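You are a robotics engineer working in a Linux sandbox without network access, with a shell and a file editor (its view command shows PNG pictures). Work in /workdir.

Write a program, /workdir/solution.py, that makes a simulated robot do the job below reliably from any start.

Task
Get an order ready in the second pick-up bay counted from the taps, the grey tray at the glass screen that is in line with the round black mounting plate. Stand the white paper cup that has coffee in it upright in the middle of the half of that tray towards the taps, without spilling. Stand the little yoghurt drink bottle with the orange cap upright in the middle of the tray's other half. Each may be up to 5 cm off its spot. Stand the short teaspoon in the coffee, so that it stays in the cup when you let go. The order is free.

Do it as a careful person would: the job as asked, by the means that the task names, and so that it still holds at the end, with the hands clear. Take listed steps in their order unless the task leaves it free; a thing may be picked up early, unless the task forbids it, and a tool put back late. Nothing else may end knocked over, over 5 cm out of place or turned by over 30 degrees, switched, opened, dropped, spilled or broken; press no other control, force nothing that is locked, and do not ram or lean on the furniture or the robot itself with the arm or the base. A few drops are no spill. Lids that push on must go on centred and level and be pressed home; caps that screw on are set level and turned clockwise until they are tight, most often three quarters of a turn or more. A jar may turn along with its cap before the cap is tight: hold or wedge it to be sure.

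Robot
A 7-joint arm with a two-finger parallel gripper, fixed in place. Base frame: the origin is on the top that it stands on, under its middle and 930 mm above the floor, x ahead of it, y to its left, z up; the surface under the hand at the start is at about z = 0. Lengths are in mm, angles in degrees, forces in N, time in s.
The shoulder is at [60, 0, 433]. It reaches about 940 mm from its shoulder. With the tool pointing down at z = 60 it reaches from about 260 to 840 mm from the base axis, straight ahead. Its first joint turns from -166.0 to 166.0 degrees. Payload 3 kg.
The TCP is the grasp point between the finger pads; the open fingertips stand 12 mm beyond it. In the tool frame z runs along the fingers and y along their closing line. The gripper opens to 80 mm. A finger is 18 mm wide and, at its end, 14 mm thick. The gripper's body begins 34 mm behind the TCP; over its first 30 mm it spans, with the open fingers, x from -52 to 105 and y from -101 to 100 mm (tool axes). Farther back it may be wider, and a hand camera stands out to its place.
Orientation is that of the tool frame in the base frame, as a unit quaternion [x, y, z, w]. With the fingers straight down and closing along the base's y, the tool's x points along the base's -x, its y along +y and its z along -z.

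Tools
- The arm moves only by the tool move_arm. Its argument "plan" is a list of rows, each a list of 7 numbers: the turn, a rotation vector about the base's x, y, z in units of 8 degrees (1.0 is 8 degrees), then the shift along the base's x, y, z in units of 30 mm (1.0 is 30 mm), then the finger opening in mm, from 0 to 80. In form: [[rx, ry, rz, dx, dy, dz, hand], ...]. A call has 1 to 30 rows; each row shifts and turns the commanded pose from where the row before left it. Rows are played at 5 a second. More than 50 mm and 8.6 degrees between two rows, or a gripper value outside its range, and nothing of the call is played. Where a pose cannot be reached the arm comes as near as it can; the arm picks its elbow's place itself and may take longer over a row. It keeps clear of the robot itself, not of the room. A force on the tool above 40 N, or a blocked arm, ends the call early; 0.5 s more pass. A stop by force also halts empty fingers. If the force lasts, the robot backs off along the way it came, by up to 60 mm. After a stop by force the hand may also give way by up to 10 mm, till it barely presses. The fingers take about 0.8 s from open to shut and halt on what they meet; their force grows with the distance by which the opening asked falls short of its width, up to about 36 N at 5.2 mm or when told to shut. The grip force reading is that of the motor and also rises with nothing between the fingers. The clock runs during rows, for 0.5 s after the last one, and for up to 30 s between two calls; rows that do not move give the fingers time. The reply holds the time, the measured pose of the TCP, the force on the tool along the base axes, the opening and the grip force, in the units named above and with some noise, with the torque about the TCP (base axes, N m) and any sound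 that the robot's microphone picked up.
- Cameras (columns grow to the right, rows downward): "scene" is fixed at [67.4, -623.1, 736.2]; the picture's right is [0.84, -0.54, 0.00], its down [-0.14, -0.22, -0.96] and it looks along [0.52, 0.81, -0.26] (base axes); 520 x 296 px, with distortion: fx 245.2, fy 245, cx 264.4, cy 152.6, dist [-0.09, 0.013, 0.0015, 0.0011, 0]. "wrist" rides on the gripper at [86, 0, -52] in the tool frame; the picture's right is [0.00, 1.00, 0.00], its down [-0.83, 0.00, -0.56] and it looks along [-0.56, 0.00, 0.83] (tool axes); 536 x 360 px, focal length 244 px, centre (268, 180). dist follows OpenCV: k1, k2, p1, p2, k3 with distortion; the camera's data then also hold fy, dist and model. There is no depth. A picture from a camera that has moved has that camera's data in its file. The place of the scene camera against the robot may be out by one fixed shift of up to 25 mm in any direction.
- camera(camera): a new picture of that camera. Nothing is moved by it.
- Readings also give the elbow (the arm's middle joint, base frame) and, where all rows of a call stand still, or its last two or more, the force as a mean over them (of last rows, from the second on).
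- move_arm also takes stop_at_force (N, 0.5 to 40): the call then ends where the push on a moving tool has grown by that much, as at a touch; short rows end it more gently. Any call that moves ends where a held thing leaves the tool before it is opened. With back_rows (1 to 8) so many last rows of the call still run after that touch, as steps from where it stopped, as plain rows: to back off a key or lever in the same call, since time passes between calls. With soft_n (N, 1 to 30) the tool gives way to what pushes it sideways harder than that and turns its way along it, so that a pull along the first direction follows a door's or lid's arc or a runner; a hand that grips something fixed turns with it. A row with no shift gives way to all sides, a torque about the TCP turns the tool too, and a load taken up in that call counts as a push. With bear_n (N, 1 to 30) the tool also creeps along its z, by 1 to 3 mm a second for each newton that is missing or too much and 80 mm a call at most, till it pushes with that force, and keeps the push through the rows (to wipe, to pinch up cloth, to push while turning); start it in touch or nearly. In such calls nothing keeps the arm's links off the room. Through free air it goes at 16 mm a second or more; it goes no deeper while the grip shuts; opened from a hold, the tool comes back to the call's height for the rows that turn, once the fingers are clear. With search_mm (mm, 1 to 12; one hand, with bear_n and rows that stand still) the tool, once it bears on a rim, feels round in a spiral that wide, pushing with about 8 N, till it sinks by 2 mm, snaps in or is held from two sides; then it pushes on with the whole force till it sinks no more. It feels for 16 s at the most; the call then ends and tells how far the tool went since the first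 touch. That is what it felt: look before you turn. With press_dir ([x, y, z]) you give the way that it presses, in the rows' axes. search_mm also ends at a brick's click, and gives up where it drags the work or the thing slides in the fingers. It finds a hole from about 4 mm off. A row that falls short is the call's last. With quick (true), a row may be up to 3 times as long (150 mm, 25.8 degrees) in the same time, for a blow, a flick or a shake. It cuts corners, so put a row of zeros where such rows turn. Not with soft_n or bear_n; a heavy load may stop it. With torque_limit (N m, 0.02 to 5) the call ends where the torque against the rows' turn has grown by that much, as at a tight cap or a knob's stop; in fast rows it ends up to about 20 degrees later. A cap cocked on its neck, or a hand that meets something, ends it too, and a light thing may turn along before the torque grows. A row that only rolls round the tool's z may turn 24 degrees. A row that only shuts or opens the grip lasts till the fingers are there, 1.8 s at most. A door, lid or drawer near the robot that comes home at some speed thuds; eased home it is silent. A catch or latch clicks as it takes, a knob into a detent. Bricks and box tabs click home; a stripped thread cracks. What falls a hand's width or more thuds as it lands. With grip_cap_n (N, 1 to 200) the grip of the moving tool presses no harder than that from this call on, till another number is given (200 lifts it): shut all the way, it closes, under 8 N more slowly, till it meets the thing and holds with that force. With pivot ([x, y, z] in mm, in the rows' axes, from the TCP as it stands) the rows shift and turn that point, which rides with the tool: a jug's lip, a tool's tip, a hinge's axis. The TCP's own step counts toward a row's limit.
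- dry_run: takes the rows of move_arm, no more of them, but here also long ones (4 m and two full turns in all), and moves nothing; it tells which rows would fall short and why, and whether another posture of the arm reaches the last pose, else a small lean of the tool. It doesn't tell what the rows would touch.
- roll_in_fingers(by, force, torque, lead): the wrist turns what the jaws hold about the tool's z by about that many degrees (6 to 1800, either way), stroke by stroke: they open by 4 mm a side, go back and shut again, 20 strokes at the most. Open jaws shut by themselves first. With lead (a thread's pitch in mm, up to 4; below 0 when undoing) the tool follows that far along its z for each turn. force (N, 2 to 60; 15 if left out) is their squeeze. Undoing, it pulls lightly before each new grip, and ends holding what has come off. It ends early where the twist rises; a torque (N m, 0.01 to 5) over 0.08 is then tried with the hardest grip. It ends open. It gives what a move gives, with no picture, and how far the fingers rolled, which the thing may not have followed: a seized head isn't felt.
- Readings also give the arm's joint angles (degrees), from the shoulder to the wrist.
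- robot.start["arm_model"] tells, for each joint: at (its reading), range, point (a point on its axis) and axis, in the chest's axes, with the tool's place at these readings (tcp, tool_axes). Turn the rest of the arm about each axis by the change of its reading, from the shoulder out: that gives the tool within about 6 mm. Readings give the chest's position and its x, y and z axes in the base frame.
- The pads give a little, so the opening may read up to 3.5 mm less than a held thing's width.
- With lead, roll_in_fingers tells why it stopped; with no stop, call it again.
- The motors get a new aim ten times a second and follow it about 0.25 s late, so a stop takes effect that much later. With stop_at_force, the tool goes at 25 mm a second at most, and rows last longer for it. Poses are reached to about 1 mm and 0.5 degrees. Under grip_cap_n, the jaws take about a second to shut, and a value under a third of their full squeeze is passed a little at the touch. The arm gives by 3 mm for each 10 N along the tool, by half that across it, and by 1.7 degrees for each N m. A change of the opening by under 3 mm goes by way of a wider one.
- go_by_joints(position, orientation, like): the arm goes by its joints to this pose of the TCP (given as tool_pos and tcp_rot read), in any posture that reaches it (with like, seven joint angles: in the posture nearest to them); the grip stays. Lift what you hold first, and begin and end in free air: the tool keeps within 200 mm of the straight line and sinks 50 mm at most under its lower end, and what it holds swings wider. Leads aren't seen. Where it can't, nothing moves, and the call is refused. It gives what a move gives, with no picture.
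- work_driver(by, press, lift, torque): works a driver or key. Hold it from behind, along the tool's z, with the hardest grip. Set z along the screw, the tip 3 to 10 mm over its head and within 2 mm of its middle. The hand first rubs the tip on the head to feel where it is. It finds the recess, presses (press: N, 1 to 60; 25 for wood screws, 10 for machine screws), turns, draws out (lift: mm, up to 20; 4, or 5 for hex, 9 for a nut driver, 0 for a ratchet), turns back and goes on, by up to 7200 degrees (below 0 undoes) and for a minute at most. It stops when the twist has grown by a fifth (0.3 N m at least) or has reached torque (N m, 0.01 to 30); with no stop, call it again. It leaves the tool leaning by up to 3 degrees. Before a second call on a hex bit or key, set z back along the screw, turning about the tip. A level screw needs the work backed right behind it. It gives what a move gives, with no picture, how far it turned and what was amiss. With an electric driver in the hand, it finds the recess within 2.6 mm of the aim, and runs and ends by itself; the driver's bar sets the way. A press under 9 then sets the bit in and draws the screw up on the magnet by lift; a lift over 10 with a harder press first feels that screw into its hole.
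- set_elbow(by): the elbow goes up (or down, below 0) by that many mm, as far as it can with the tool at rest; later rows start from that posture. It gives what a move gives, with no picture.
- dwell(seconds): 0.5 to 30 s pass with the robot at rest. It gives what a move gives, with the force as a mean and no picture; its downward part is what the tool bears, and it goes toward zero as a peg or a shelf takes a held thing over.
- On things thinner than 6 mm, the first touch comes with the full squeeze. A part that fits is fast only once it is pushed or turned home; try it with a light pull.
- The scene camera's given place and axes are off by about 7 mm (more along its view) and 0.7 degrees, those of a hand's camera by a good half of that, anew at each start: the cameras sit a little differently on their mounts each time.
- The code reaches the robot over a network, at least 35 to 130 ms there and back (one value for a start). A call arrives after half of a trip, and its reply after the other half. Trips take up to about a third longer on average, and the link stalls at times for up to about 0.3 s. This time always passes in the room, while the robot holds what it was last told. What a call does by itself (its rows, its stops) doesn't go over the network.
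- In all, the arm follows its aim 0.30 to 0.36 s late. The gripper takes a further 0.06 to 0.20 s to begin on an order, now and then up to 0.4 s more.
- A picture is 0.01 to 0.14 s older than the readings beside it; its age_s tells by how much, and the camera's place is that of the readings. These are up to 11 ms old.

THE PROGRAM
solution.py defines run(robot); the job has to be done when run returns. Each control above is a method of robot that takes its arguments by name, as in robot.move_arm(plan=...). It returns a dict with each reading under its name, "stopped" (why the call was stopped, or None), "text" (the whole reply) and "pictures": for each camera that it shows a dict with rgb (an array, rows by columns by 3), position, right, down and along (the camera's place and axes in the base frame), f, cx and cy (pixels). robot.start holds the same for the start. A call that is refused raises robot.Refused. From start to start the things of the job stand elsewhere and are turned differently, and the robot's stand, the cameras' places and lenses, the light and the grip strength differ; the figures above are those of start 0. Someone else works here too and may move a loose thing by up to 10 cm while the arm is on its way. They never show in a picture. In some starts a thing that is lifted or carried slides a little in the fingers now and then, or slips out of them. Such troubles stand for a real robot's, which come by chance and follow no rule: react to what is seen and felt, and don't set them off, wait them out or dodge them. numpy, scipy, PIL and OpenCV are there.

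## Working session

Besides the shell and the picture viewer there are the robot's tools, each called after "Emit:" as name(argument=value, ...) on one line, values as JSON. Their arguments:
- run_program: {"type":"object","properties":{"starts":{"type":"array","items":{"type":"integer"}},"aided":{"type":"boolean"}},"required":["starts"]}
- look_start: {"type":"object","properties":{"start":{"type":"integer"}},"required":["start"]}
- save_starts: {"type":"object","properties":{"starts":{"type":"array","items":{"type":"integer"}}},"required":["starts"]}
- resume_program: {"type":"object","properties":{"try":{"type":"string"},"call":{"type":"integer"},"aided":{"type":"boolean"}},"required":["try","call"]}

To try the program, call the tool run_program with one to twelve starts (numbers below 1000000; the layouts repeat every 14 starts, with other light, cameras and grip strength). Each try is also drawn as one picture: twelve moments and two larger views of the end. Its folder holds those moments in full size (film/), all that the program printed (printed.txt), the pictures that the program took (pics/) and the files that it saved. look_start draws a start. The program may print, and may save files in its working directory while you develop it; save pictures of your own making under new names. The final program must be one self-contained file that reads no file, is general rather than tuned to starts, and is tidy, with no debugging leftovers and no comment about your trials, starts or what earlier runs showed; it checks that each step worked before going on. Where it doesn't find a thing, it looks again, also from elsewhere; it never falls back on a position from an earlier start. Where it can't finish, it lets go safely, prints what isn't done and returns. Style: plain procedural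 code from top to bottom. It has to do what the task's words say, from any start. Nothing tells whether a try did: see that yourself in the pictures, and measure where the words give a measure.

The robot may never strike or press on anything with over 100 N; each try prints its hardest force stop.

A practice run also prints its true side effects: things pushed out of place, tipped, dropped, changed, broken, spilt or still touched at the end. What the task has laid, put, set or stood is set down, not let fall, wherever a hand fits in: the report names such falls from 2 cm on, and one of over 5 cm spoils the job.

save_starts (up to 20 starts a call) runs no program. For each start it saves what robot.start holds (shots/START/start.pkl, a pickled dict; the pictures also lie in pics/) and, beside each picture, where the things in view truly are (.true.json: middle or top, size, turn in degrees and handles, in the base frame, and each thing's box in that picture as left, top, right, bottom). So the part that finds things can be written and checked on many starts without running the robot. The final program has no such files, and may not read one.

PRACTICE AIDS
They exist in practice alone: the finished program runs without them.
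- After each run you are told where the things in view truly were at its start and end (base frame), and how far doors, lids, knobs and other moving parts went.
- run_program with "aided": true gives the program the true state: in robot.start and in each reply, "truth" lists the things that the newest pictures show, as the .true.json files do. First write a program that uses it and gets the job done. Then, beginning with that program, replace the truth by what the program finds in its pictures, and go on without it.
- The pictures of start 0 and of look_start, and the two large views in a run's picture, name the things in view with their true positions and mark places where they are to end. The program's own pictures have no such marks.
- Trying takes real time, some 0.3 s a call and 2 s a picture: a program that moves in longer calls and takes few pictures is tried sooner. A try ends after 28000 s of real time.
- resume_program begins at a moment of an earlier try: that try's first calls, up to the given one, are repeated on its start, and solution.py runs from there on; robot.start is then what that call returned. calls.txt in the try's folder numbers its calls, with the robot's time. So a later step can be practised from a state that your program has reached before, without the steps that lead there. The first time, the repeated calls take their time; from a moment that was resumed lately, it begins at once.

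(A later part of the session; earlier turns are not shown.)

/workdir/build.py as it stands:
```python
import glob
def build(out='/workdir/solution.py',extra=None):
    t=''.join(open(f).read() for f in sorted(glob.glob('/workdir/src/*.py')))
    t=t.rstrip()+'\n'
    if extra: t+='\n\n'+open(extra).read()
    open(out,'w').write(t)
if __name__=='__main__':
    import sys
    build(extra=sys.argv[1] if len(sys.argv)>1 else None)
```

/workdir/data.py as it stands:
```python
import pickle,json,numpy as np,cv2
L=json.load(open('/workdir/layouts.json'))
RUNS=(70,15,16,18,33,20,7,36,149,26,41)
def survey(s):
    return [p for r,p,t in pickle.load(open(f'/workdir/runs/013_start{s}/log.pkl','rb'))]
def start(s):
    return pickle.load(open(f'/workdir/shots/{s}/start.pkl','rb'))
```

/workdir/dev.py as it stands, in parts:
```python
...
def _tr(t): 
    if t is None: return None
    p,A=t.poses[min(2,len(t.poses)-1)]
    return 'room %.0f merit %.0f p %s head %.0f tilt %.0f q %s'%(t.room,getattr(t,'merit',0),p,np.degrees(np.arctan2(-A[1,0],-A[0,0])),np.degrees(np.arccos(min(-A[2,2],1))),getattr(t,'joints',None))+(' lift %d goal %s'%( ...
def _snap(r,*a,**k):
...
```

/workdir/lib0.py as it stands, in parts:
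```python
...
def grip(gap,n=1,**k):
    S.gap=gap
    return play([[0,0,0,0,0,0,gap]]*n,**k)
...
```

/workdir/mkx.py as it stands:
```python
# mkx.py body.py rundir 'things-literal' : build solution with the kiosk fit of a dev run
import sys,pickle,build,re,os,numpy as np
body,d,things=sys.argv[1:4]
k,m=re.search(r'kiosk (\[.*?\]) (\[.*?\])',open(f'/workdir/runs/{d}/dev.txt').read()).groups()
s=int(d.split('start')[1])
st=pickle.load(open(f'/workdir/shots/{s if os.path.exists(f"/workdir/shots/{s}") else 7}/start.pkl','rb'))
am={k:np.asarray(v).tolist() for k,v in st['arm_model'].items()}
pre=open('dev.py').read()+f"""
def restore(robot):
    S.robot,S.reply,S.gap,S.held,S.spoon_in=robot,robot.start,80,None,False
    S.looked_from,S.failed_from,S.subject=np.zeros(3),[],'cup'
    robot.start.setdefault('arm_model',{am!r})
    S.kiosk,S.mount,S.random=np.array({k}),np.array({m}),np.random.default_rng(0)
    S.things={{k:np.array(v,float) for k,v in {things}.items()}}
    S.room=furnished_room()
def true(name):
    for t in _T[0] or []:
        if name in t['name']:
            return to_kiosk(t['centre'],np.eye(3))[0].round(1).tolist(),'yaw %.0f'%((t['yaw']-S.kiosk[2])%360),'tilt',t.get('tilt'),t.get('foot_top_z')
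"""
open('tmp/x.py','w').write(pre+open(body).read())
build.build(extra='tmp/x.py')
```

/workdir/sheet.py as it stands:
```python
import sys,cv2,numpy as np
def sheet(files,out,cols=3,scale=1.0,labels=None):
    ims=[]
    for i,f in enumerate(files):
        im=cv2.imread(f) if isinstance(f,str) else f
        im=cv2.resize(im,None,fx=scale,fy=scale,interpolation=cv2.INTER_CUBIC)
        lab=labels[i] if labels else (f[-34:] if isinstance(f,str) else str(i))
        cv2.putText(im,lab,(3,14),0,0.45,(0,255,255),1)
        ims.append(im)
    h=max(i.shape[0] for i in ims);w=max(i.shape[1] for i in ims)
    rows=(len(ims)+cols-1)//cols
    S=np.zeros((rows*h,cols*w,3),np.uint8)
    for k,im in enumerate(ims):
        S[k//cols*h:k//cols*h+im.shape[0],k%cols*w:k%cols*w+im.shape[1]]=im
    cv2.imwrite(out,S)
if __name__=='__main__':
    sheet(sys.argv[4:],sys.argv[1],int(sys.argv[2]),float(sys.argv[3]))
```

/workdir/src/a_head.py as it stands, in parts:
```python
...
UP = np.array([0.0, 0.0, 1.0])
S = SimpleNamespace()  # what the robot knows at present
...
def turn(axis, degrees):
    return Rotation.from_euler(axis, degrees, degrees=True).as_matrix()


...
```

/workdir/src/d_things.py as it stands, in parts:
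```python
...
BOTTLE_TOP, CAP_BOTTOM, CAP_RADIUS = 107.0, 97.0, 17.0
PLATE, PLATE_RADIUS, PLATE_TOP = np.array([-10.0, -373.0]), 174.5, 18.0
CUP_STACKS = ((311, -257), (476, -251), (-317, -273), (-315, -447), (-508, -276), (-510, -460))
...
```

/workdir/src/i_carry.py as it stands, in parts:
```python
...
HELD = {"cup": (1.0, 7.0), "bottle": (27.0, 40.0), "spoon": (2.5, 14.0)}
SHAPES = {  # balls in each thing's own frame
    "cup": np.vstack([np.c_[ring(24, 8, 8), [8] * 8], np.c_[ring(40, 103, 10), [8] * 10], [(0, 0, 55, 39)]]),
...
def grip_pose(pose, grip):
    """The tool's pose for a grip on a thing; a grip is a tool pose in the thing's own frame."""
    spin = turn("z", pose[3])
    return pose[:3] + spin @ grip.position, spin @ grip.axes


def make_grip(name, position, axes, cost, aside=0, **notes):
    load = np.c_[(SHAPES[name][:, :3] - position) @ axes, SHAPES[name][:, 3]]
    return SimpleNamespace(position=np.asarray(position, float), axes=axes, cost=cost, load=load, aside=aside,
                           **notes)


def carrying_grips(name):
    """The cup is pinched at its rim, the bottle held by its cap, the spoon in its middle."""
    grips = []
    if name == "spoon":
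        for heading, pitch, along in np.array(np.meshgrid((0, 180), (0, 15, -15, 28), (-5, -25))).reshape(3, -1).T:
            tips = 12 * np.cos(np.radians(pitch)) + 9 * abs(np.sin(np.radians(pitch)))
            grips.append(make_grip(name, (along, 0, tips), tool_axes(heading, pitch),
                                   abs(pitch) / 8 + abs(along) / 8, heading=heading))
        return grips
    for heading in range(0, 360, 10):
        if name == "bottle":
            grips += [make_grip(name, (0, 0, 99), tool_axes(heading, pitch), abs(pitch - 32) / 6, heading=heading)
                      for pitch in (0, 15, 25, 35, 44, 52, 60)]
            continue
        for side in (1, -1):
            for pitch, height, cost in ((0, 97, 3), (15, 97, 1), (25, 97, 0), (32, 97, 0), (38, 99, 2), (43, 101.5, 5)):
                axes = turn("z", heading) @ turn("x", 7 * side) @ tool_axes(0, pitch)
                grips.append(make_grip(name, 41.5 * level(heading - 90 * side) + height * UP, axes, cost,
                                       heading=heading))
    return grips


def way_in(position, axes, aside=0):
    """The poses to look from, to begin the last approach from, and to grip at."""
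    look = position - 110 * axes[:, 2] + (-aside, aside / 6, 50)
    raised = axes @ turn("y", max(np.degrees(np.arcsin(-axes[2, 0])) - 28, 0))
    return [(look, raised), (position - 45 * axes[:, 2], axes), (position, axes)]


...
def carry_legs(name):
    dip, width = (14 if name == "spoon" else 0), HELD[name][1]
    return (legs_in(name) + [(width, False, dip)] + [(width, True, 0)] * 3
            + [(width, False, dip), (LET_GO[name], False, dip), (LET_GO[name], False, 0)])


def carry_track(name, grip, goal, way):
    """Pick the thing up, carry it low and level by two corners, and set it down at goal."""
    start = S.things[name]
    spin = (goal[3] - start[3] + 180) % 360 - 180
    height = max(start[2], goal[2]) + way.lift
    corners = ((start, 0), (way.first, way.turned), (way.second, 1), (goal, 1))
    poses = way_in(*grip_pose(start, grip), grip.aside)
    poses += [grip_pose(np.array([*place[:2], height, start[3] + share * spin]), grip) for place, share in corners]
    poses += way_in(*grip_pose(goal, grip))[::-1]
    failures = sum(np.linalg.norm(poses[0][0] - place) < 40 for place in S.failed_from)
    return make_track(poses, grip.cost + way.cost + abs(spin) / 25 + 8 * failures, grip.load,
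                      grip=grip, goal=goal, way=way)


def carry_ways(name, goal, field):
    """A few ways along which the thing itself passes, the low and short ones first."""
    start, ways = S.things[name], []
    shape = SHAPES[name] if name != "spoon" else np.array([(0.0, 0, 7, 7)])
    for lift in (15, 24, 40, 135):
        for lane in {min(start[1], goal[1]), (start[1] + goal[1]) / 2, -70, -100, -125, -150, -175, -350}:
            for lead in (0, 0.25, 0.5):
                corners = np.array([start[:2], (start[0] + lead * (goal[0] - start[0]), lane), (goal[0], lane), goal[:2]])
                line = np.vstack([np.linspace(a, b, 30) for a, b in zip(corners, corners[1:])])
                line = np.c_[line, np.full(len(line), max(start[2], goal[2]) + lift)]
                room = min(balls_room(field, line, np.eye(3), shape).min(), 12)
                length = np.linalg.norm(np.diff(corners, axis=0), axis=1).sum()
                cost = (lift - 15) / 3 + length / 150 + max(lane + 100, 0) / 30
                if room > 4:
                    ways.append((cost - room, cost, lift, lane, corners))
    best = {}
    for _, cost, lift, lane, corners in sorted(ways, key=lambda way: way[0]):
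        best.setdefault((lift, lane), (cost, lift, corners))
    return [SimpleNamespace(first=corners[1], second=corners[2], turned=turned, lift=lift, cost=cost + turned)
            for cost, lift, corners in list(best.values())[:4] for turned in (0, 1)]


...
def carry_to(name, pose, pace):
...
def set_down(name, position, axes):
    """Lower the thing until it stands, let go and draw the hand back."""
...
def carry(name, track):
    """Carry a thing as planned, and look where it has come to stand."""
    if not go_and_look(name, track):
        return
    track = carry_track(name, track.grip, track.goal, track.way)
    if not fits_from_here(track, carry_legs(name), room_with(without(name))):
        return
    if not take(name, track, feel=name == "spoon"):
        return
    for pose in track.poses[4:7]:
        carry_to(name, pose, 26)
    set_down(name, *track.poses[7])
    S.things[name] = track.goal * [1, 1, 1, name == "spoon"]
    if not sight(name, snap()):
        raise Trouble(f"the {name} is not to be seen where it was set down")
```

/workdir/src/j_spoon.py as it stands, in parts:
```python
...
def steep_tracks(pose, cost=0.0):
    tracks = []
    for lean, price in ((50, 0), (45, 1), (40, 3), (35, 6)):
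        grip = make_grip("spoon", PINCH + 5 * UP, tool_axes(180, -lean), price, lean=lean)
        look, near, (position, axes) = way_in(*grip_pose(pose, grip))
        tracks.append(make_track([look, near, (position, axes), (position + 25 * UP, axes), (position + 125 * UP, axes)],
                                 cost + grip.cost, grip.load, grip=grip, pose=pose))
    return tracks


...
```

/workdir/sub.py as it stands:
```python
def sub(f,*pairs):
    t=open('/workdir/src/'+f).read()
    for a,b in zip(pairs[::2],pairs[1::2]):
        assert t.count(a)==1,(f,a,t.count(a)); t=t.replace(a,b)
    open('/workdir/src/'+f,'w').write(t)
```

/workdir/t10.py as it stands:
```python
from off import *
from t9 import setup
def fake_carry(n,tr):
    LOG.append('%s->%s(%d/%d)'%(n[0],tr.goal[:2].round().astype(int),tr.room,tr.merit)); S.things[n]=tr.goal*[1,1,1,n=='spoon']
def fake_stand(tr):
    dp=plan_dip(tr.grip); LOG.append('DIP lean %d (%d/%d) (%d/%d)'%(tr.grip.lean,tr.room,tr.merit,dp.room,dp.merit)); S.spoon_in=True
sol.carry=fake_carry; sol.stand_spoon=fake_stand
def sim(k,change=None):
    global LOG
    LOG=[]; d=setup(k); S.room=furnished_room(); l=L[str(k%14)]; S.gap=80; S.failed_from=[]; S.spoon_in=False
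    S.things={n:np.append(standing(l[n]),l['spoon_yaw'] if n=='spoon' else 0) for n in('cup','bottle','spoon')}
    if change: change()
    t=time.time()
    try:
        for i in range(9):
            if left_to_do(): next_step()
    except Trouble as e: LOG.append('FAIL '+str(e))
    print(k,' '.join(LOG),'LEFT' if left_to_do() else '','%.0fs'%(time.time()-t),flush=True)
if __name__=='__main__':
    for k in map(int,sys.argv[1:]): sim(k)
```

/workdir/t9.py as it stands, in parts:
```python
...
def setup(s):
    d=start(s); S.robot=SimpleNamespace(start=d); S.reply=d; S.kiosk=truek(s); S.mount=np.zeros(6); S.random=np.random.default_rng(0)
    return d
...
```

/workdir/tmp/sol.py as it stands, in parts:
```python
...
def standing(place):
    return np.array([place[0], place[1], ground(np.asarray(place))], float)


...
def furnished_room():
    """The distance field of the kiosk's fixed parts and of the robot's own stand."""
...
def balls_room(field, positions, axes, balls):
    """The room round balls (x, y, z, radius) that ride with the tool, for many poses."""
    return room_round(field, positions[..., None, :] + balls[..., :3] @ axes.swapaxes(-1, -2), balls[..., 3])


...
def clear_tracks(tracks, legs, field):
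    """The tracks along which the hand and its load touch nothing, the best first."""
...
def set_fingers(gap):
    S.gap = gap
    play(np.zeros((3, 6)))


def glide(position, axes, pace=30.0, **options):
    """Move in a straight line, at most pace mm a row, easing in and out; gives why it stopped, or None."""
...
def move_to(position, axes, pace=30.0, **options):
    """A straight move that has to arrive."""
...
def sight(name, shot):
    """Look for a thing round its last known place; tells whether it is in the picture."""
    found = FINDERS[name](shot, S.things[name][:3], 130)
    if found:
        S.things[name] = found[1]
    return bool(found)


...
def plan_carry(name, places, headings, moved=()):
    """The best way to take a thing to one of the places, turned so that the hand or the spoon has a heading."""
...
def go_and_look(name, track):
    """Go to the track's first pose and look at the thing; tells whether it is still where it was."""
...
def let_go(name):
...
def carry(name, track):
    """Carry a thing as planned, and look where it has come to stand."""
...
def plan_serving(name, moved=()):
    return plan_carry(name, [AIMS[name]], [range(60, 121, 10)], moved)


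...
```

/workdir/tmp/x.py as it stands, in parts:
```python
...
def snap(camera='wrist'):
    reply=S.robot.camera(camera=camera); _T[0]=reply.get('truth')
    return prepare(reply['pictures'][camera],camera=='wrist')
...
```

```bash
cd /workdir; for r in 019_start15 020_start18; do grep -A12 "CARRY cup" runs/$r/dev.txt | grep -v "snap\|travel" | cut -c1-150;  grep -A22 "CARRY cup" runs/$r/dev.txt | grep "feel\|sight cup" | cut -c1-150; done; grep -h "CARRY cup" runs/019*/dev.txt runs/020*/dev.txt | cut -c1-150
```

```text
106 CARRY cup room 10 merit 24 p [514.  -0. 106.] head 106 tilt 43 q [ -55.   51.  -42.   93.   97.   51. -117.] lift 24 goal [ 52. -22.   4.  10.]
115 sight cup True [555.   8.   4.   0.]
122 sight cup False [555.   8.   4.   0.]
125 sight cup True [555.   8.   4.   0.]
134 shut 4.4 41.4 [514.   0. 106.]
136   at [513.   1. 129.] 3.9 [-0.1, -0.1, -2.5]
139   at [262. -31. 129.] 3.9 [-0.6, -1.4, -2.3]
142   at [ 15. -35. 129.] 3.9 [-0.1, -0.3, -2.1]
144   at [ 13. -37. 130.] 3.9 [-0.9, -0.2, -2.0]
115 sight cup True [555.   8.   4.   0.]
122 sight cup False [555.   8.   4.   0.]
125 sight cup True [555.   8.   4.   0.]
147 feel True [12.2, -35.9, 113.4]
156 sight cup True [ 41. -25.   4.   0.]
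101 CARRY cup room 10 merit 33 p [261.  -6.  99.] head 105 tilt 39 q [ 86.  41. -59. 123.  94.  33. -97.] lift 15 goal [ 52. -22.   4.  20.]
109 sight cup True [302.   0.   0.   0.]
113 sight cup False [302.   0.   0.   0.]
116 sight cup True [302.  -0.   0.   0.]
123 shut 4.4 27.0 [261.  -7. 100.]
124   at [261.  -7. 117.] 3.5 [-0.7, -0.5, -2.9]
128   at [ 136. -158.  119.] 3.5 [0.4, -0.5, -1.7]
130   at [  16. -170.  118.] 3.5 [0.6, 0.0, -2.1]
133   at [ 16. -44. 117.] 3.5 [-0.5, 0.3, -2.0]
109 sight cup True [302.   0.   0.   0.]
113 sight cup False [302.   0.   0.   0.]
116 sight cup True [302.  -0.   0.   0.]
136 feel True [16.5, -42.1, 109.3]
144 sight cup True [ 44. -26.   4.   0.]
106 CARRY cup room 10 merit 24 p [514.  -0. 106.] head 106 tilt 43 q [ -55.   51.  -42.   93.   97.   51. -117.] lift 24 goal [ 52. -22.   4.  10.]
135 CARRY cup room 14 merit 30 p [673. -52.  97.] head 82 tilt 17 q [ 32.  46. -32.  89.  39.  38. -53.] lift 24 goal [ 52. -22.   4.  30.]
134 CARRY cup room 18 merit 46 p [204. -56.  97.] head 124 tilt 33 q [  56.   18.  -25.  131.   85.   24. -122.] lift 15 goal [ 52. -22.   4.   0.]
113 CARRY cup room 14 merit 36 p [472. -22. 101.] head 114 tilt 33 q [  47.   46.  -49.  102.   85.   52. -114.] lift 24 goal [ 52. -22.   4.   0.]
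112 CARRY cup room 14 merit 32 p [674. -59.  97.] head 63 tilt 26 q [ 20.  51. -26.  83.  38.  27. -39.] lift 24 goal [ 52. -22.   4.  40.]
122 CARRY cup room 14 merit 31 p [534. -86.  97.] head 42 tilt 17 q [-43.  32.   7. 105. -25.  32.  31.] lift 24 goal [ 52. -22.   4.  70.]
101 CARRY cup room 10 merit 33 p [261.  -6.  99.] head 105 tilt 39 q [ 86.  41. -59. 123.  94.  33. -97.] lift 15 goal [ 52. -22.   4.  20.]
147 CARRY cup room 14 merit 35 p [509. -87.  97.] head 43 tilt 26 q [ 67.  53. -59. 111.  61.  27. -21.] lift 24 goal [ 52. -22.   4.  60.]
158 CARRY cup room 14 merit 36 p [ 482. -102.   97.] head 53 tilt 26 q [ 72.  50. -61. 117.  72.  26. -41.] lift 24 goal [ 52. -22.   4.  60.]
118 CARRY cup room 14 merit 26 p [727. -74.  97.] head 53 tilt 26 q [ 51.  55. -52.  96.  62.  31. -35.] lift 24 goal [ 52. -22.   4.  50.]
174 CARRY cup room 14 merit 32 p [718. -54.  97.] head 62 tilt 17 q [-20.  56. -36.  74.  36.  44. -32.] lift 24 goal [ 52. -22.   4.  50.]
118 CARRY cup room 6 merit 9 p [716.  -8.  97.] head 94 tilt 33 q [  67.   38.  -57.  123.   91.   34. -103.] lift 24 goal [ 52. -22.   4.  30.]
133 CARRY cup room 8 merit 24 p [ 776. -108.   97.] head -43 tilt 26 q [ 71.  63. -67.  98.  38.  53.  84.] lift 24 goal [  52.  -22.    4. -230.]
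```

```bash
cd /workdir; cp -r src tmp/src_v20; python3 - <<'E'
from sub import sub
sub('d_things.py','174.5, 18.0','174.5, 16.0')
sub('j_spoon.py','PINCH + 5 * UP','PINCH + 6.5 * UP')
sub('i_carry.py',
'''SHAPES = {  #''','''SAG = {"cup": 25, "bottle": 24, "spoon": 0}  # how far a thing can slide down and still be held
SHAPES = {  #''',
'''    height = max(start[2], goal[2]) + way.lift
    corners = ((start, 0), (way.first, way.turned), (way.second, 1), (goal, 1))
    poses = way_in(*grip_pose(start, grip), grip.aside)
    poses += [grip_pose(np.array([*place[:2], height, start[3] + share * spin]), grip) for place, share in corners]
''','''    heights = max(start[2], goal[2]) + np.array(way.lifts)
    corners = zip((start, way.first, way.second, goal), heights, (0, way.turned, 1, 1))
    poses = way_in(*grip_pose(start, grip), grip.aside)
    poses += [grip_pose(np.array([*place[:2], z, start[3] + share * spin]), grip) for place, z, share in corners]
''',
'''    """A few ways along which the thing itself passes, the low and short ones first."""
    start, ways = S.things[name], []
    shape = SHAPES[name] if name != "spoon" else np.array([(0.0, 0, 7, 7)])
    for lift in (15, 24, 40, 135):
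''','''    """A few low, short ways along which the thing itself passes, if possible even when it has sagged."""
    start, ways = S.things[name], []
    shape = SHAPES[name] if name != "spoon" else np.array([(0.0, 0, 7, 7)])
    for lift in (15, 24, 33, 45, 135):
''',
'''                cost = (lift - 15) / 3 + length / 150 + max(lane + 100, 0) / 30
''','''                drags = balls_room(field, line - SAG[name] * UP, np.eye(3), shape).min() < 3
                cost = (lift - 15) / 3 + length / 150 + max(lane + 100, 0) / 30 + 14 * drags
''',
'''    return [SimpleNamespace(first=corners[1], second=corners[2], turned=turned, lift=lift, cost=cost + turned)
            for cost, lift, corners in list(best.values())[:4] for turned in (0, 1)]
''','''    chosen = list(best.values())
    chosen = chosen[:3] + [way for way in chosen[3:] if way[1] < 30][:2]
    return [SimpleNamespace(first=corners[1], second=corners[2], turned=turned, lifts=(ends, lift, lift, ends),
                            cost=cost + turned + 5 * (ends < lift))
            for cost, lift, corners in chosen for turned in (0, 1) for ends in {lift, min(lift, 22)}]
''')
E
sed -i "s/' lift %d goal %s'%(t.way.lift,t.goal)/' lift %s goal %s'%(t.way.lifts[:2],t.goal)/" dev.py
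sed -i "s/LOG.append('%s->%s(%d\/%d)'%(n\[0\],tr.goal\[:2\].round().astype(int),tr.room,tr.merit))/LOG.append('%s->%s(%d\/%d L%s)'%(n[0],tr.goal[:2].round().astype(int),tr.room,tr.merit,tr.way.lifts[:2]))/" t10.py
cat off.py | head -30; python3 build.py; (python3 t10.py 0 1 2 3 4 5 6 > tmp/o1 2>&1 &  python3 t10.py 7 8 9 10 11 12 13 > tmp/o2 2>&1; wait); cat tmp/o1 tmp/o2
```

```text
# offline helpers
import build; build.build('/workdir/tmp/sol.py')
import sys; sys.path.insert(0,'/workdir/tmp')
import sol
from sol import *
from data import *
from sheet import sheet
import time,glob
np.set_printoptions(precision=1,suppress=True,linewidth=170)
def truek(s):
    l=L[str(s%14)]; return np.array(l['o']+[l['yaw']])
def startshots(s):
    d=start(s); S.reply=d; S.kiosk=np.zeros(3); S.mount=np.zeros(6)
    return [prepare(d['pictures']['wrist'],True),prepare(d['pictures']['scene'],False)]
def logshots(f):
    out=[]; S.kiosk=np.zeros(3); S.mount=np.zeros(6)
    for r,p,t in pickle.load(open(f,'rb')):
        S.reply=r; out.append(prepare(p,'dist' not in p))
    return out
def surveyshots(s): return logshots(f'/workdir/runs/013_start{s}/log.pkl')
def bgr(sh): return np.ascontiguousarray(sh.rgb[:,:,::-1].astype(np.uint8))
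STARTS=sorted([int(f.split('/')[-2]) for f in glob.glob('/workdir/shots/*/start.pkl')],key=lambda s:(s%14,s))
def fileshot(f,gap=80):
    c=json.load(open(f.replace('.png','.json'))); c['rgb']=cv2.imread(f)[:,:,::-1]
    if 'dist' in c: return prepare(c,False)
    A=np.array([c['right'],c['down'],c['along']]).T; C=np.array([[0,1,0],unit([-.83,0,-.56]),unit([-.56,0,.83])]).T
    R=A@C.T; S.reply=dict(tool_pos=np.array(c['position'])-R@[86,0,-52],tcp_rot=Rotation.from_matrix(R).as_quat(),finger_gap=gap)
    return prepare(c,True)
def devshots(d):
    out=[]
0 s->[-101 -261](18/43 L(15, 15)) b->[-54 -20](18/36 L(33, 33)) c->[ 52 -22](8/23 L(45, 45)) DIP lean 40 (18/44) (18/45)  15s
1 s->[-101 -261](18/46 L(15, 15)) b->[-54 -20](18/21 L(33, 33)) c->[ 52 -22](8/14 L(45, 45)) DIP lean 40 (18/44) (18/45)  6s
2 s->[-101 -261](18/45 L(15, 15)) b->[-54 -20](8/1 L(33, 33)) c->[ 52 -22](8/21 L(45, 45)) DIP lean 40 (18/44) (18/43)  17s
3 s->[-101 -261](18/44 L(15, 15)) b->[-54 -20](16/27 L(33, 33)) c->[ 52 -22](18/37 L(33, 33)) DIP lean 40 (18/44) (16/42)  26s
4 s->[-101 -261](18/43 L(15, 15)) b->[-54 -20](11/24 L(33, 33)) c->[ 52 -22](12/27 L(33, 33)) DIP lean 40 (18/44) (16/42)  6s
5 s->[  85 -264](18/42 L(15, 15)) b->[-54 -20](6/21 L(33, 33)) c->[ 52 -22](8/15 L(45, 45)) DIP lean 40 (18/45) (16/42)  15s
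6 s->[-101 -261](17/45 L(15, 15)) b->[-54 -20](18/29 L(33, 33)) c->[ 52 -22](18/25 L(22, 45)) DIP lean 40 (18/44) (18/45)  13s
7 s->[  85 -264](18/40 L(15, 15)) c->[ 52 -22](6/0 L(45, 45)) b->[-54 -20](4/5 L(33, 33)) DIP lean 40 (18/45) (8/31)  30s
8 s->[-101 -261](18/44 L(15, 15)) b->[-54 -20](18/33 L(33, 33)) c->[ 52 -22](16/20 L(22, 45)) DIP lean 40 (18/44) (18/45)  19s
9 s->[  85 -264](14/41 L(15, 15)) b->[-54 -20](18/29 L(33, 33)) c->[ 52 -22](18/25 L(22, 45)) DIP lean 40 (18/45) (18/45)  14s
10 s->[  85 -264](18/38 L(15, 15)) b->[-54 -20](6/20 L(33, 33)) c->[ 52 -22](16/15 L(22, 45)) DIP lean 40 (18/45) (16/40)  21s
11 s->[  85 -264](18/45 L(15, 15)) b->[-54 -20](18/33 L(33, 33)) c->[ 52 -22](8/20 L(45, 45)) DIP lean 40 (18/45) (18/46)  17s
12 s->[  85 -264](11/27 L(15, 15)) b->[-54 -20](18/33 L(33, 33)) c->[ 52 -22](8/24 L(33, 33)) DIP lean 40 (18/45) (18/45)  14s
13 s->[  85 -264](18/38 L(15, 15)) b->[-54 -20](6/6 L(33, 33)) c->[ 52 -22](14/21 L(22, 45)) DIP lean 40 (18/44) (18/45)  25s
```

```bash
cd /workdir; cat > x5.py <<'E'
def run(robot):
    restore(robot); S.gap=0
    let_go('bottle')
    S.things['bottle']=np.array([239,-54,0,0.])
    tr=plan_carry('cup',[(560,-128)],[range(0,360,20)])
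    carry('cup',tr)
    for c,(h,d) in enumerate(((37,1),(37,-1),(49,1),(49,-1))):
        tr=plan_carry('cup',[S.things['cup'][:2]],[range(60,121,20)])
        go_and_look('cup',tr)
        look,near,(p,A)=way_in(*grip_pose(S.things['cup'],tr.grip))
        set_fingers(40); move_to(*near); move_to(p,A,stop_at_force=4); set_fingers(0)
        glide(p+(0,0,h),A,10)
        v=turn('z',S.kiosk[2])@np.array([-d*20.,0,0])/30
        rows=[[0,0,0,*(v*k).tolist(),g] for k,g in((.3,0),(.6,0),(1,12),(1,12),(.6,12),(.3,12),(0,12),(0,12))]
        S.reply=robot.move_arm(plan=rows); S.gap=12
        snap(); print(c,h,'gap',S.reply['finger_gap'],true('coffee'),S.reply['text'][-120:].replace('\n',' '))
        let_go('cup'); ok=sight('cup',snap()); print(ok,S.things['cup'],true('coffee'))
        if not ok: return
E
grep "kiosk" runs/020_start36/dev.txt | cut -c1-260; grep -o '"name": "[^"]*"' shots/7/pics/*wrist.true.json shots/7/pics/*scene.true.json 2>/dev/null | cut -d: -f3 | sort | uniq; python3 mkx.py x5.py 020_start36 "{'cup':[704,-124,0,0],'spoon':[-106,-256,16,309]}"
```

```text
18 kiosk [469.7, 512.1, -44.9] [-1.4, 3.4, -6.7, 0.1, 0.1, 0.2] {'cup': array([ 704., -124.,    0.,    0.]), 'bottle': array([238., -55.,   0.,   0.]), 'spoon': array([-161., -208.,    0.,    1.])}
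 "clear plastic cup"
 "large paper cup"
 "second pick-up bay"
 "teaspoon"
 "yoghurt drink"
```

Emit:
resume_program(try="020_start36", call=44, aided=true)

```text
start 36: the program crashed; ended at 124 s after 21 calls; force stops 0; side effects: spilled 4 ml or g; cup served is still touched; something was spilt; picture: runs/026_start36/film.png
truly, at the start (base frame, mm): large paper cup middle [880.0, -74.0, 55.0], turned -30.0 degrees; second pick-up bay top [471.0, 512.0, 4.0], turned 135.0 degrees; yoghurt drink middle [601.0, 303.0, 52.0], turned -56.0 degrees; teaspoon middle [209.0, 477.0, 7.0], turned -47.0 degrees; small paper cup middle [54.0, 543.0, 79.0], turned 135.0 degrees; small paper cup middle [-68.0, 419.0, 79.0], turned -158.0 degrees; small paper cup middle [-68.0, 419.0, 71.0], turned -90.0 degrees; clear plastic cup middle [509.0, 110.0, 85.0], turned -135.0 degrees; lid middle [601.0, 303.0, 102.0], turned -56.0 degrees; clear plastic cup middle [509.0, 110.0, 77.0], turned -68.0 degrees; clear plastic cup middle [509.0, 110.0, 69.0], turned 0.0 degrees; clear plastic cup middle [509.0, 110.0, 61.0], turned 67.0 degrees; second hatch shutter middle [533.0, 573.0, 79.0], slid to 0.0 (shut 0.0, open 158.0)
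truly, at the end (base frame, mm): 
truly, parts that move: second hatch shutter slides from 0 (shut) to 158 (open) mm: 0 at the start, 0 to 0 on the way, 0 at the end
Traceback (most recent call last):
  File "solution.py", line 1455, in run
    carry('cup',tr)
    ~~~~~^^^^^^^^^^
  File "solution.py", line 1407, in g
    r=f(*a,**k)
  File "solution.py", line 1155, in carry
    set_down(name, *track.poses[7])
    ~~~~~~~~^^^^^^^^^^^^^^^^^^^^^^^
  File "solution.py", line 1140, in set_down
    raise Trouble(f"something is in the way under the {name}")
<run_path>.Trouble: something is in the way under the cup
```

```bash
cd /workdir; cat runs/026_start36/dev.txt | cut -c1-170; ls runs/026_start36/film; cat runs/026_start36/calls.txt | tail -14
```

```text
97 CARRY cup room 18 merit 39 p [677. -92.  97.] head 42 tilt 17 q [ 22.  56. -33.  73.  25.  45.  -6.] lift (33, 33) goal [ 560. -128.    0.    0.]
104 travel dq 1.0 79.8
105 snap 0
105 sight cup True [ 703. -125.    0.    0.]
109 snap 1
109 sight cup True [ 703. -124.    0.    0.]
115 shut 2.5 39.7 [677. -92.  97.]
117   at [677. -93. 130.] 4.0 [0.2, -0.3, -2.8]
119   at [606. -97. 130.] 3.9 [-0.3, -0.6, -1.8]
121   at [533. -96. 129.] 3.9 [0.7, 0.1, -2.9]
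123   at [533. -96. 131.] 3.9 [0.0, 0.1, -3.1]
124 STOP stopped in row 4: the force on the tool changed by as much as  [534. -95. 125.] 
00_83s.png
01_89s.png
02_89s.png
03_95s.png
04_102s.png
05_102s.png
06_109s.png
07_109s.png
08_115s.png
09_121s.png
10_121s.png
11_124s.png
52 103.7 s go_by_joints
53 104.6 s move_arm
54 104.6 s camera
55 106.4 s move_arm
56 108.7 s move_arm
57 108.7 s camera
58 111.4 s move_arm
59 113.1 s move_arm
60 114.8 s move_arm
61 117.1 s move_arm
62 119.2 s move_arm
63 121.2 s move_arm
64 123.0 s move_arm
65 124.3 s move_arm
```

View /workdir/runs/026_start36/film.png

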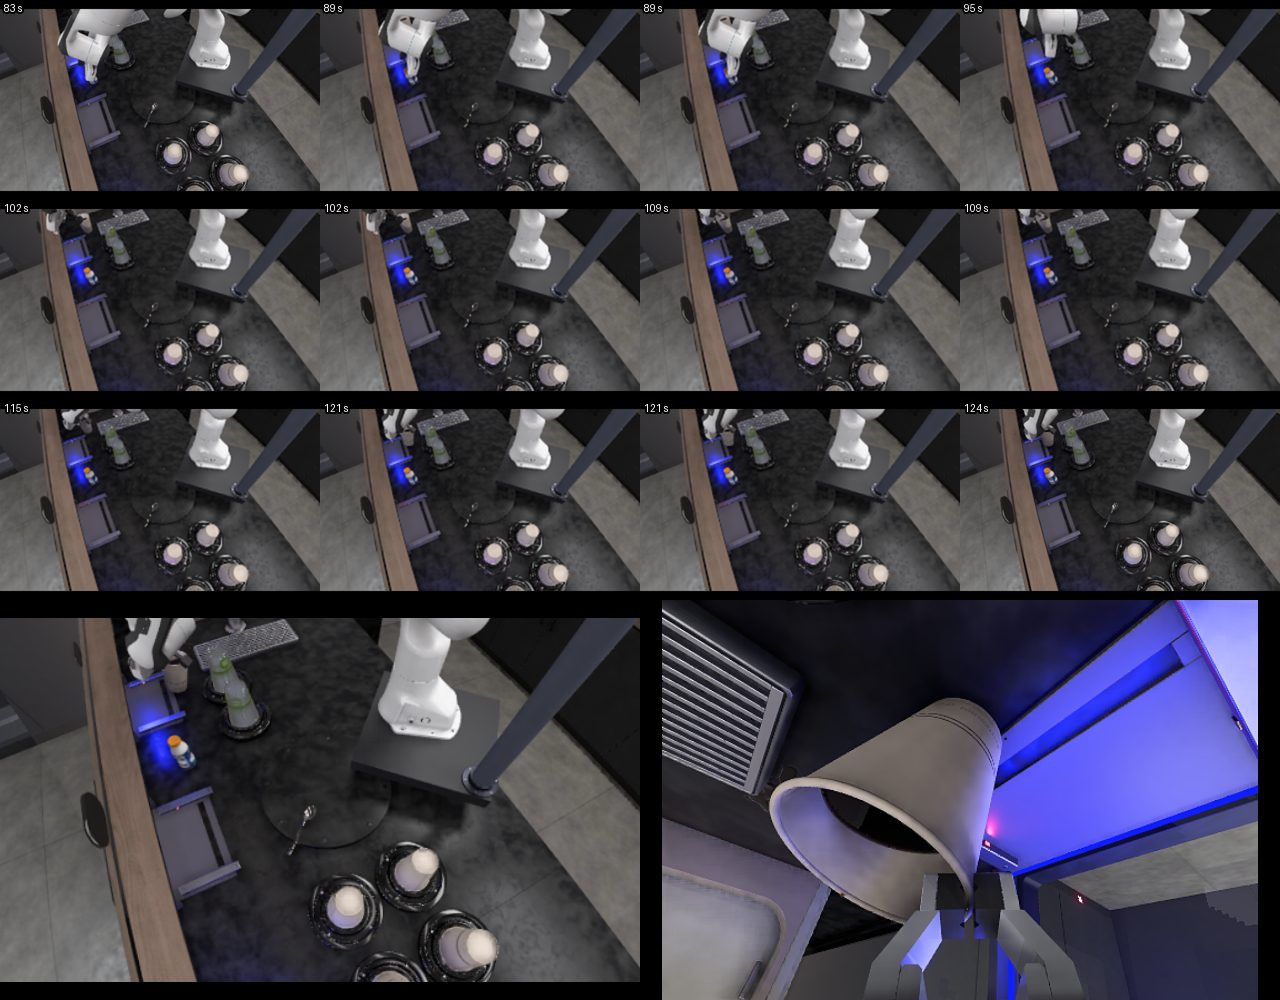

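```bash
cd /workdir; cp tmp/src_v20/i_carry.py src/i_carry.py; python3 - <<'E'
from sub import sub
sub('i_carry.py',
'''SHAPES = {  #''','''LIFTS = {"cup": (9, 24, 40, 135), "bottle": (9, 24, 40, 135), "spoon": (15, 24, 40, 135)}
SHAPES = {  #''',
'''def make_grip(name, position, axes, cost, aside=0, **notes):''','''def make_grip(name, position, axes, cost, droop=0, **notes):''',
'''load=load, aside=aside,
                           **notes)''','''load=load, droop=droop,
                           aside=0, **notes)''',
'''            for pitch, height, cost in ((0, 97, 3), (15, 97, 1), (25, 97, 0), (32, 97, 0), (38, 99, 2), (43, 101.5, 5)):
''','''            for pitch, height, cost in ((0, 97, 3), (15, 97, 1), (25, 97, 0), (32, 97, 0), (38, 99, 6), (43, 101.5, 9)):
''',
'''                                       heading=heading))
    return grips


def way_in''','''                                       droop=8 * (height > 97), heading=heading))
    return grips


def way_in''',
'''[(width, True, 0)] * 3''','''[(width, True, 0)] * 4''',
'''level by two corners''','''level by three corners''',
'''    height = max(start[2], goal[2]) + way.lift
    corners = ((start, 0), (way.first, way.turned), (way.second, 1), (goal, 1))
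    poses = way_in(*grip_pose(start, grip), grip.aside)
    poses += [grip_pose(np.array([*place[:2], height, start[3] + share * spin]), grip) for place, share in corners]
''','''    height = max(start[2], goal[2]) + way.lift + grip.droop
    poses = way_in(*grip_pose(start, grip), grip.aside)
    poses += [grip_pose(np.array([*place[:2], height, start[3] + share * spin]), grip)
              for place, share in zip((start, *way.corners, goal), way.turned)]
''',
'''    for lift in (15, 24, 40, 135):
        for lane in {min(start[1], goal[1]), (start[1] + goal[1]) / 2, -70, -100, -125, -150, -175, -350}:
            for lead in (0, 0.25, 0.5):
                corners = np.array([start[:2], (start[0] + lead * (goal[0] - start[0]), lane), (goal[0], lane), goal[:2]])
''','''    for lift in LIFTS[name]:
        for lane in {min(start[1], goal[1]), (start[1] + goal[1]) / 2, -70, -100, -122, -134, -150, -175, -350}:
            for lead in (0, 0.1, 0.25, 0.5):
                first = start[0] + lead * (goal[0] - start[0])
                second = goal[0] + np.clip((first - goal[0]) / 2, -220, 220)
                corners = np.array([start[:2], (first, lane), (second, lane), (goal[0], lane), goal[:2]])
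''',
'''room = min(balls_room(field, line, np.eye(3), shape).min(), 12)''','''room = min(balls_room(field, line, np.eye(3), shape).min(), 8)''',
'''                cost = (lift - 15) / 3 + length / 150 + max(lane + 100, 0) / 30
''','''                cost = (lift - 15) / 3 + 12 * (lift > 15) + length / 150 + max(lane + 100, 0) / 30
''',
'''    return [SimpleNamespace(first=corners[1], second=corners[2], turned=turned, lift=lift, cost=cost + turned)
            for cost, lift, corners in list(best.values())[:4] for turned in (0, 1)]
''','''    low, high = ([way for way in best.values() if (way[1] > 15) == raised] for raised in (False, True))
    return [SimpleNamespace(corners=corners[1:4], turned=turned, lift=lift, cost=cost + turned[1])
            for cost, lift, corners in low[:2] + high[:3]
            for turned in ((0, 0, 0, 1, 1), (0, 0, 0.6, 1, 1), (0, 1, 1, 1, 1))]
''',
'''    for pose in track.poses[4:7]:
        carry_to(name, pose, 26)
    set_down(name, *track.poses[7])''','''    for pose in track.poses[4:8]:
        carry_to(name, pose, 26)
    set_down(name, *track.poses[8])''')
E
sed -i "s/t.way.lifts\[:2\]/t.way.lift/" dev.py; sed -i "s/tr.way.lifts\[:2\]/'%d y%d'%(tr.way.lift,tr.way.corners[0][1])/" t10.py
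python3 build.py; (python3 t10.py 0 1 2 3 4 5 6 > tmp/o1 2>&1 &  python3 t10.py 7 8 9 10 11 12 13 > tmp/o2 2>&1; wait); cat tmp/o1 tmp/o2
```

```text
0 s->[-101 -261](18/43 L15 y-260) c->[ 52 -22](8/11 L40 y-22) b->[-54 -20](10/37 L9 y-122) DIP lean 40 (18/44) (18/45)  16s
1 s->[-101 -261](18/46 L15 y-260) b->[-54 -20](10/24 L9 y-122) c->[ 540 -128](4/21 L9 y-128) c->[ 52 -22](10/34 L9 y-134) DIP lean 40 (18/44) (18/45)  8s
2 s->[-101 -261](18/45 L15 y-260) b->[-54 -20](6/12 L9 y-134) c->[ 52 -22](8/16 L24 y-100) DIP lean 40 (18/44) (16/40)  16s
3 s->[-101 -261](18/44 L15 y-260) b->[-54 -20](10/32 L9 y-100) c->[ 52 -22](18/37 L9 y-150) DIP lean 40 (18/44) (18/39)  22s
4 s->[-101 -261](18/43 L15 y-260) b->[-54 -20](10/29 L9 y-128) c->[ 52 -22](12/32 L9 y-134) DIP lean 40 (18/44) (18/45)  6s
5 s->[  85 -264](18/42 L15 y-263) b->[-54 -20](6/25 L9 y-122) c->[ 52 -22](7/22 L9 y-134) DIP lean 40 (18/45) (16/42)  15s
6 s->[-101 -261](17/45 L15 y-198) b->[-54 -20](10/36 L9 y-134) c->[ 52 -22](10/34 L9 y-134) DIP lean 40 (18/44) (18/45)  11s
7 s->[  85 -264](18/40 L15 y-208) c->[ 52 -22](10/-10 L40 y-22) b->[-54 -20](5/11 L9 y-122) DIP lean 40 (18/45) (18/37)  13s
8 s->[-101 -261](18/44 L15 y-260) b->[-54 -20](10/36 L9 y-122) c->[ 52 -22](7/29 L9 y-134) DIP lean 40 (18/44) (18/42)  20s
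9 s->[  85 -264](14/41 L15 y-263) b->[-54 -20](10/31 L9 y-122) c->[ 52 -22](4/29 L9 y-134) DIP lean 40 (18/45) (18/45)  15s
10 s->[  85 -264](18/38 L15 y-200) b->[-54 -20](6/26 L9 y-122) c->[ 52 -22](14/10 L24 y-100) DIP lean 40 (18/45) (13/40)  20s
11 s->[  85 -264](18/45 L15 y-263) b->[-54 -20](10/36 L9 y-122) c->[ 52 -22](14/18 L24 y-100) DIP lean 40 (18/45) (18/45)  16s
12 s->[  85 -264](11/26 L15 y-175) b->[-54 -20](10/35 L9 y-122) c->[ 52 -22](7/31 L9 y-129) DIP lean 40 (18/45) (18/42)  15s
13 s->[  85 -264](18/38 L15 y-209) b->[-54 -20](6/3 L9 y-122) c->[ 52 -22](14/20 L24 y-100) DIP lean 40 (18/44) (18/45)  22s
```

```bash
cd /workdir; cat > t21.py <<'E'
from off import *
from t9 import setup
def prep(k):
    d=setup(k); S.room=furnished_room(); l=L[str(k%14)]; S.gap=80; S.failed_from=[]; S.spoon_in=False
    S.things={n:np.append(standing(l[n]),l['spoon_yaw'] if n=='spoon' else 0) for n in('cup','bottle','spoon')}
    S.things['bottle']=np.array([-54,-20,4,0.]); S.things['spoon']=np.array([-101,-261,16,309.])
if __name__=='__main__':
  for k in map(int,sys.argv[1:]):
    prep(k)
    sol.LIFTS['cup']=(9,)
    bt=sol.best_track
    def spy(tracks,legs,field):
        out=[len(tracks)]
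        for n in range(4,len(legs)+1): out.append(len(clear_tracks(tracks,legs[:n],field)))
        print('   tracks',out,[(w.corners[0].round(),) for w in {id(t.way):t.way for t in tracks}.values()][::3])
        return bt(tracks,legs,field)
    sol.best_track=spy
    tr=plan_serving('cup'); print(k,S.things['cup'],tr and (tr.room,tr.merit,tr.grip.heading,tr.goal))
    tr=plan_carry('cup',[(540,-128),(600,-134)],[range(0,360,20)]*2); print('  aside',tr and (tr.room,tr.merit,tr.grip.heading,tr.goal))
    sol.best_track=bt
E
python3 t21.py 0 2 7 10 11 13
```

```text
   tracks [444, 444, 0, 0, 0, 0, 0, 0, 0] [(array([ 466., -134.]),)]
0 [511.9  -8.5   4.    0. ] None
   tracks [1110, 1110, 368, 335, 330, 330, 330, 330, 330] [(array([ 526., -128.]),), (array([ 526., -122.]),), (array([ 556., -134.]),), (array([ 556., -122.]),)]
  aside (18.0, np.float64(37.33272455016381), 100, array([ 540., -128.,    0.,  -60.]))
   tracks [1014, 966, 614, 0, 0, 0, 0, 0, 0] [(array([ 714., -134.]),)]
2 [714.2 -59.4   0.    0. ] None
   tracks [7224, 6876, 3962, 2677, 1719, 1719, 1719, 1719, 1719] [(array([ 697., -134.]),), (array([ 697., -150.]),), (array([ 703., -134.]),), (array([ 686., -150.]),)]
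  aside (np.float64(10.0), np.float64(37.8239382175547), 60, array([ 600., -134.,    0.,  -40.]))
   tracks [93, 78, 3, 0, 0, 0, 0, 0, 0] [(array([ 687., -134.]),)]
7 [757.3  -9.2   0.    0. ] None
   tracks [336, 306, 102, 87, 81, 81, 81, 81, 81] [(array([ 703., -134.]),), (array([ 703., -150.]),), (array([ 718., -134.]),), (array([ 679., -150.]),)]
  aside (np.float64(10.0), np.float64(16.41351643338956), 110, array([ 600., -134.,    0.,  -90.]))
   tracks [810, 786, 684, 0, 0, 0, 0, 0, 0] [(array([ 730., -134.]),)]
10 [805.4 -77.1   0.    0. ] None
   tracks [4614, 4542, 3789, 2390, 1602, 1602, 1602, 1602, 1602] [(array([ 673., -134.]),), (array([ 673., -150.]),), (array([ 703., -134.]),), (array([ 703., -150.]),)]
  aside (np.float64(10.0), np.float64(35.48527572728811), 60, array([ 600., -134.,    0.,  -20.]))
   tracks [909, 885, 629, 0, 0, 0, 0, 0, 0] [(array([ 709., -134.]),)]
11 [709.2 -81.3   0.    0. ] None
   tracks [3918, 3834, 3077, 1843, 1149, 1149, 1149, 1149, 1149] [(array([ 692., -134.]),), (array([ 692., -150.]),), (array([ 698., -134.]),), (array([ 682., -150.]),)]
  aside (np.float64(10.0), np.float64(38.63288063059974), 50, array([ 600., -134.,    0.,  -30.]))
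   tracks [831, 807, 590, 0, 0, 0, 0, 0, 0] [(array([ 685., -134.]),)]
13 [755. -75.   0.   0.] None
   tracks [4560, 4296, 3453, 1994, 1226, 1226, 1226, 1226, 1226] [(array([ 701., -134.]),), (array([ 648., -150.]),), (array([ 678., -134.]),), (array([ 678., -150.]),)]
  aside (np.float64(10.0), np.float64(38.280213940830954), 60, array([ 600., -134.,    0.,  -20.]))
```

```bash
cd /workdir; python3 - <<'E'
from sub import sub
sub('i_carry.py',
'''[(width, True, 0)] * 4''','''[(width, True, 0)] * 5''',
'''level by three corners''','''level by four corners''',
'''    poses += [grip_pose(np.array([*place[:2], height, start[3] + share * spin]), grip)
              for place, share in zip((start, *way.corners, goal), way.turned)]
''','''    swing = spin if way.swing is None else way.swing
    turns = np.array([0, way.early * swing, swing, swing, spin, spin])
    poses += [grip_pose(np.array([*place[:2], height, start[3] + turned]), grip)
              for place, turned in zip((start, *way.corners, goal), turns)]
''',
'''abs(spin) / 25''','''abs(np.diff(turns)).sum() / 25''',
'''                second = goal[0] + np.clip((first - goal[0]) / 2, -220, 220)
                corners = np.array([start[:2], (first, lane), (second, lane), (goal[0], lane), goal[:2]])
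''','''                run = (goal[0] - first) / 3
                stops = (first, first + np.clip(run, -100, 100), goal[0] - np.clip(run, -200, 200), goal[0])
                corners = np.array([start[:2]] + [(x, lane) for x in stops] + [goal[:2]])
''',
'''    return [SimpleNamespace(corners=corners[1:4], turned=turned, lift=lift, cost=cost + turned[1])
            for cost, lift, corners in low[:2] + high[:3]
            for turned in ((0, 0, 0, 1, 1), (0, 0, 0.6, 1, 1), (0, 1, 1, 1, 1))]
''','''    swings = [(0, 0), (None, 0), (None, 1)] + [(swing, 0) for swing in (-85, -45, 45, 85) if name != "spoon"]
    return [SimpleNamespace(corners=corners[1:5], lift=lift, swing=swing, early=early, cost=cost + early)
            for cost, lift, corners in low[:2] + high[:3] for swing, early in swings[:3 if lift > 15 else None]]
''',
'''    for pose in track.poses[4:8]:
        carry_to(name, pose, 26)
    set_down(name, *track.poses[8])''','''    for pose in track.poses[4:9]:
        carry_to(name, pose, 26)
    set_down(name, *track.poses[9])''')
E
sed -i "s/'%d y%d'%(tr.way.lift,tr.way.corners\[0\]\[1\])/'%d y%d sw%s'%(tr.way.lift,tr.way.corners[0][1],tr.way.swing)/" t10.py
python3 build.py; (python3 t10.py 0 1 2 3 4 5 6 > tmp/o1 2>&1 &  python3 t10.py 7 8 9 10 11 12 13 > tmp/o2 2>&1; wait); cat tmp/o1 tmp/o2
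```

```text
0 s->[-101 -261](18/43 L15 y-260 sw0) c->[ 52 -22](8/11 L40 y-22 sw0) b->[-54 -20](10/37 L9 y-122 sw0) DIP lean 40 (18/44) (18/45)  18s
1 s->[-101 -261](18/46 L15 y-260 swNone) b->[-54 -20](10/25 L9 y-122 sw45) c->[ 540 -128](10/23 L9 y-128 swNone) c->[ 52 -22](10/34 L9 y-134 sw45) DIP lean 40 (18/44) (16/42)  10s
2 s->[-101 -261](18/45 L15 y-260 swNone) b->[-54 -20](6/3 L9 y-122 swNone) c->[ 52 -22](8/16 L24 y-100 sw0) DIP lean 40 (18/44) (18/40)  29s
3 s->[-101 -261](18/44 L15 y-260 sw0) b->[-54 -20](10/32 L9 y-100 swNone) c->[ 52 -22](18/37 L9 y-150 swNone) DIP lean 40 (18/44) (18/42)  29s
4 s->[-101 -261](18/43 L15 y-260 sw0) b->[-54 -20](10/29 L9 y-128 sw45) c->[ 52 -22](12/32 L9 y-134 swNone) DIP lean 40 (18/44) (18/42)  7s
5 s->[  85 -264](18/42 L15 y-263 sw0) b->[-54 -20](7/27 L9 y-122 sw0) c->[ 52 -22](7/24 L9 y-134 sw0) DIP lean 40 (18/45) (18/42)  20s
6 s->[-101 -261](17/45 L15 y-198 swNone) b->[-54 -20](10/36 L9 y-134 swNone) c->[ 52 -22](10/34 L9 y-134 sw0) DIP lean 40 (18/44) (18/45)  15s
7 s->[  85 -264](18/40 L15 y-208 sw0) c->[ 52 -22](10/-10 L40 y-22 sw0) b->[-54 -20](5/11 L9 y-122 sw0) DIP lean 40 (18/45) (18/31)  15s
8 s->[-101 -261](18/44 L15 y-260 swNone) b->[-54 -20](10/36 L9 y-122 swNone) c->[ 52 -22](7/29 L9 y-134 sw45) DIP lean 40 (18/44) (18/42)  22s
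9 s->[  85 -264](14/41 L15 y-263 swNone) b->[-54 -20](10/32 L9 y-122 sw45) c->[ 52 -22](4/29 L9 y-134 sw0) DIP lean 40 (18/45) (18/45)  16s
10 s->[  85 -264](18/38 L15 y-200 swNone) c->[ 52 -22](12/4 L40 y-49 swNone) b->[-54 -20](6/27 L9 y-122 swNone) DIP lean 40 (18/45) (16/43)  30s
11 s->[  85 -264](18/45 L15 y-263 swNone) b->[-54 -20](10/36 L9 y-122 sw0) c->[ 52 -22](14/18 L24 y-100 sw0) DIP lean 40 (18/45) (18/41)  24s
12 s->[  85 -264](11/26 L15 y-175 swNone) b->[-54 -20](10/35 L9 y-122 sw0) c->[ 52 -22](7/30 L9 y-134 sw45) DIP lean 40 (18/45) (18/45)  18s
13 s->[  85 -264](18/38 L15 y-209 swNone) b->[-54 -20](6/3 L9 y-122 swNone) c->[ 52 -22](4/21 L9 y-134 sw-45) DIP lean 40 (18/44) (18/43)  31s
```

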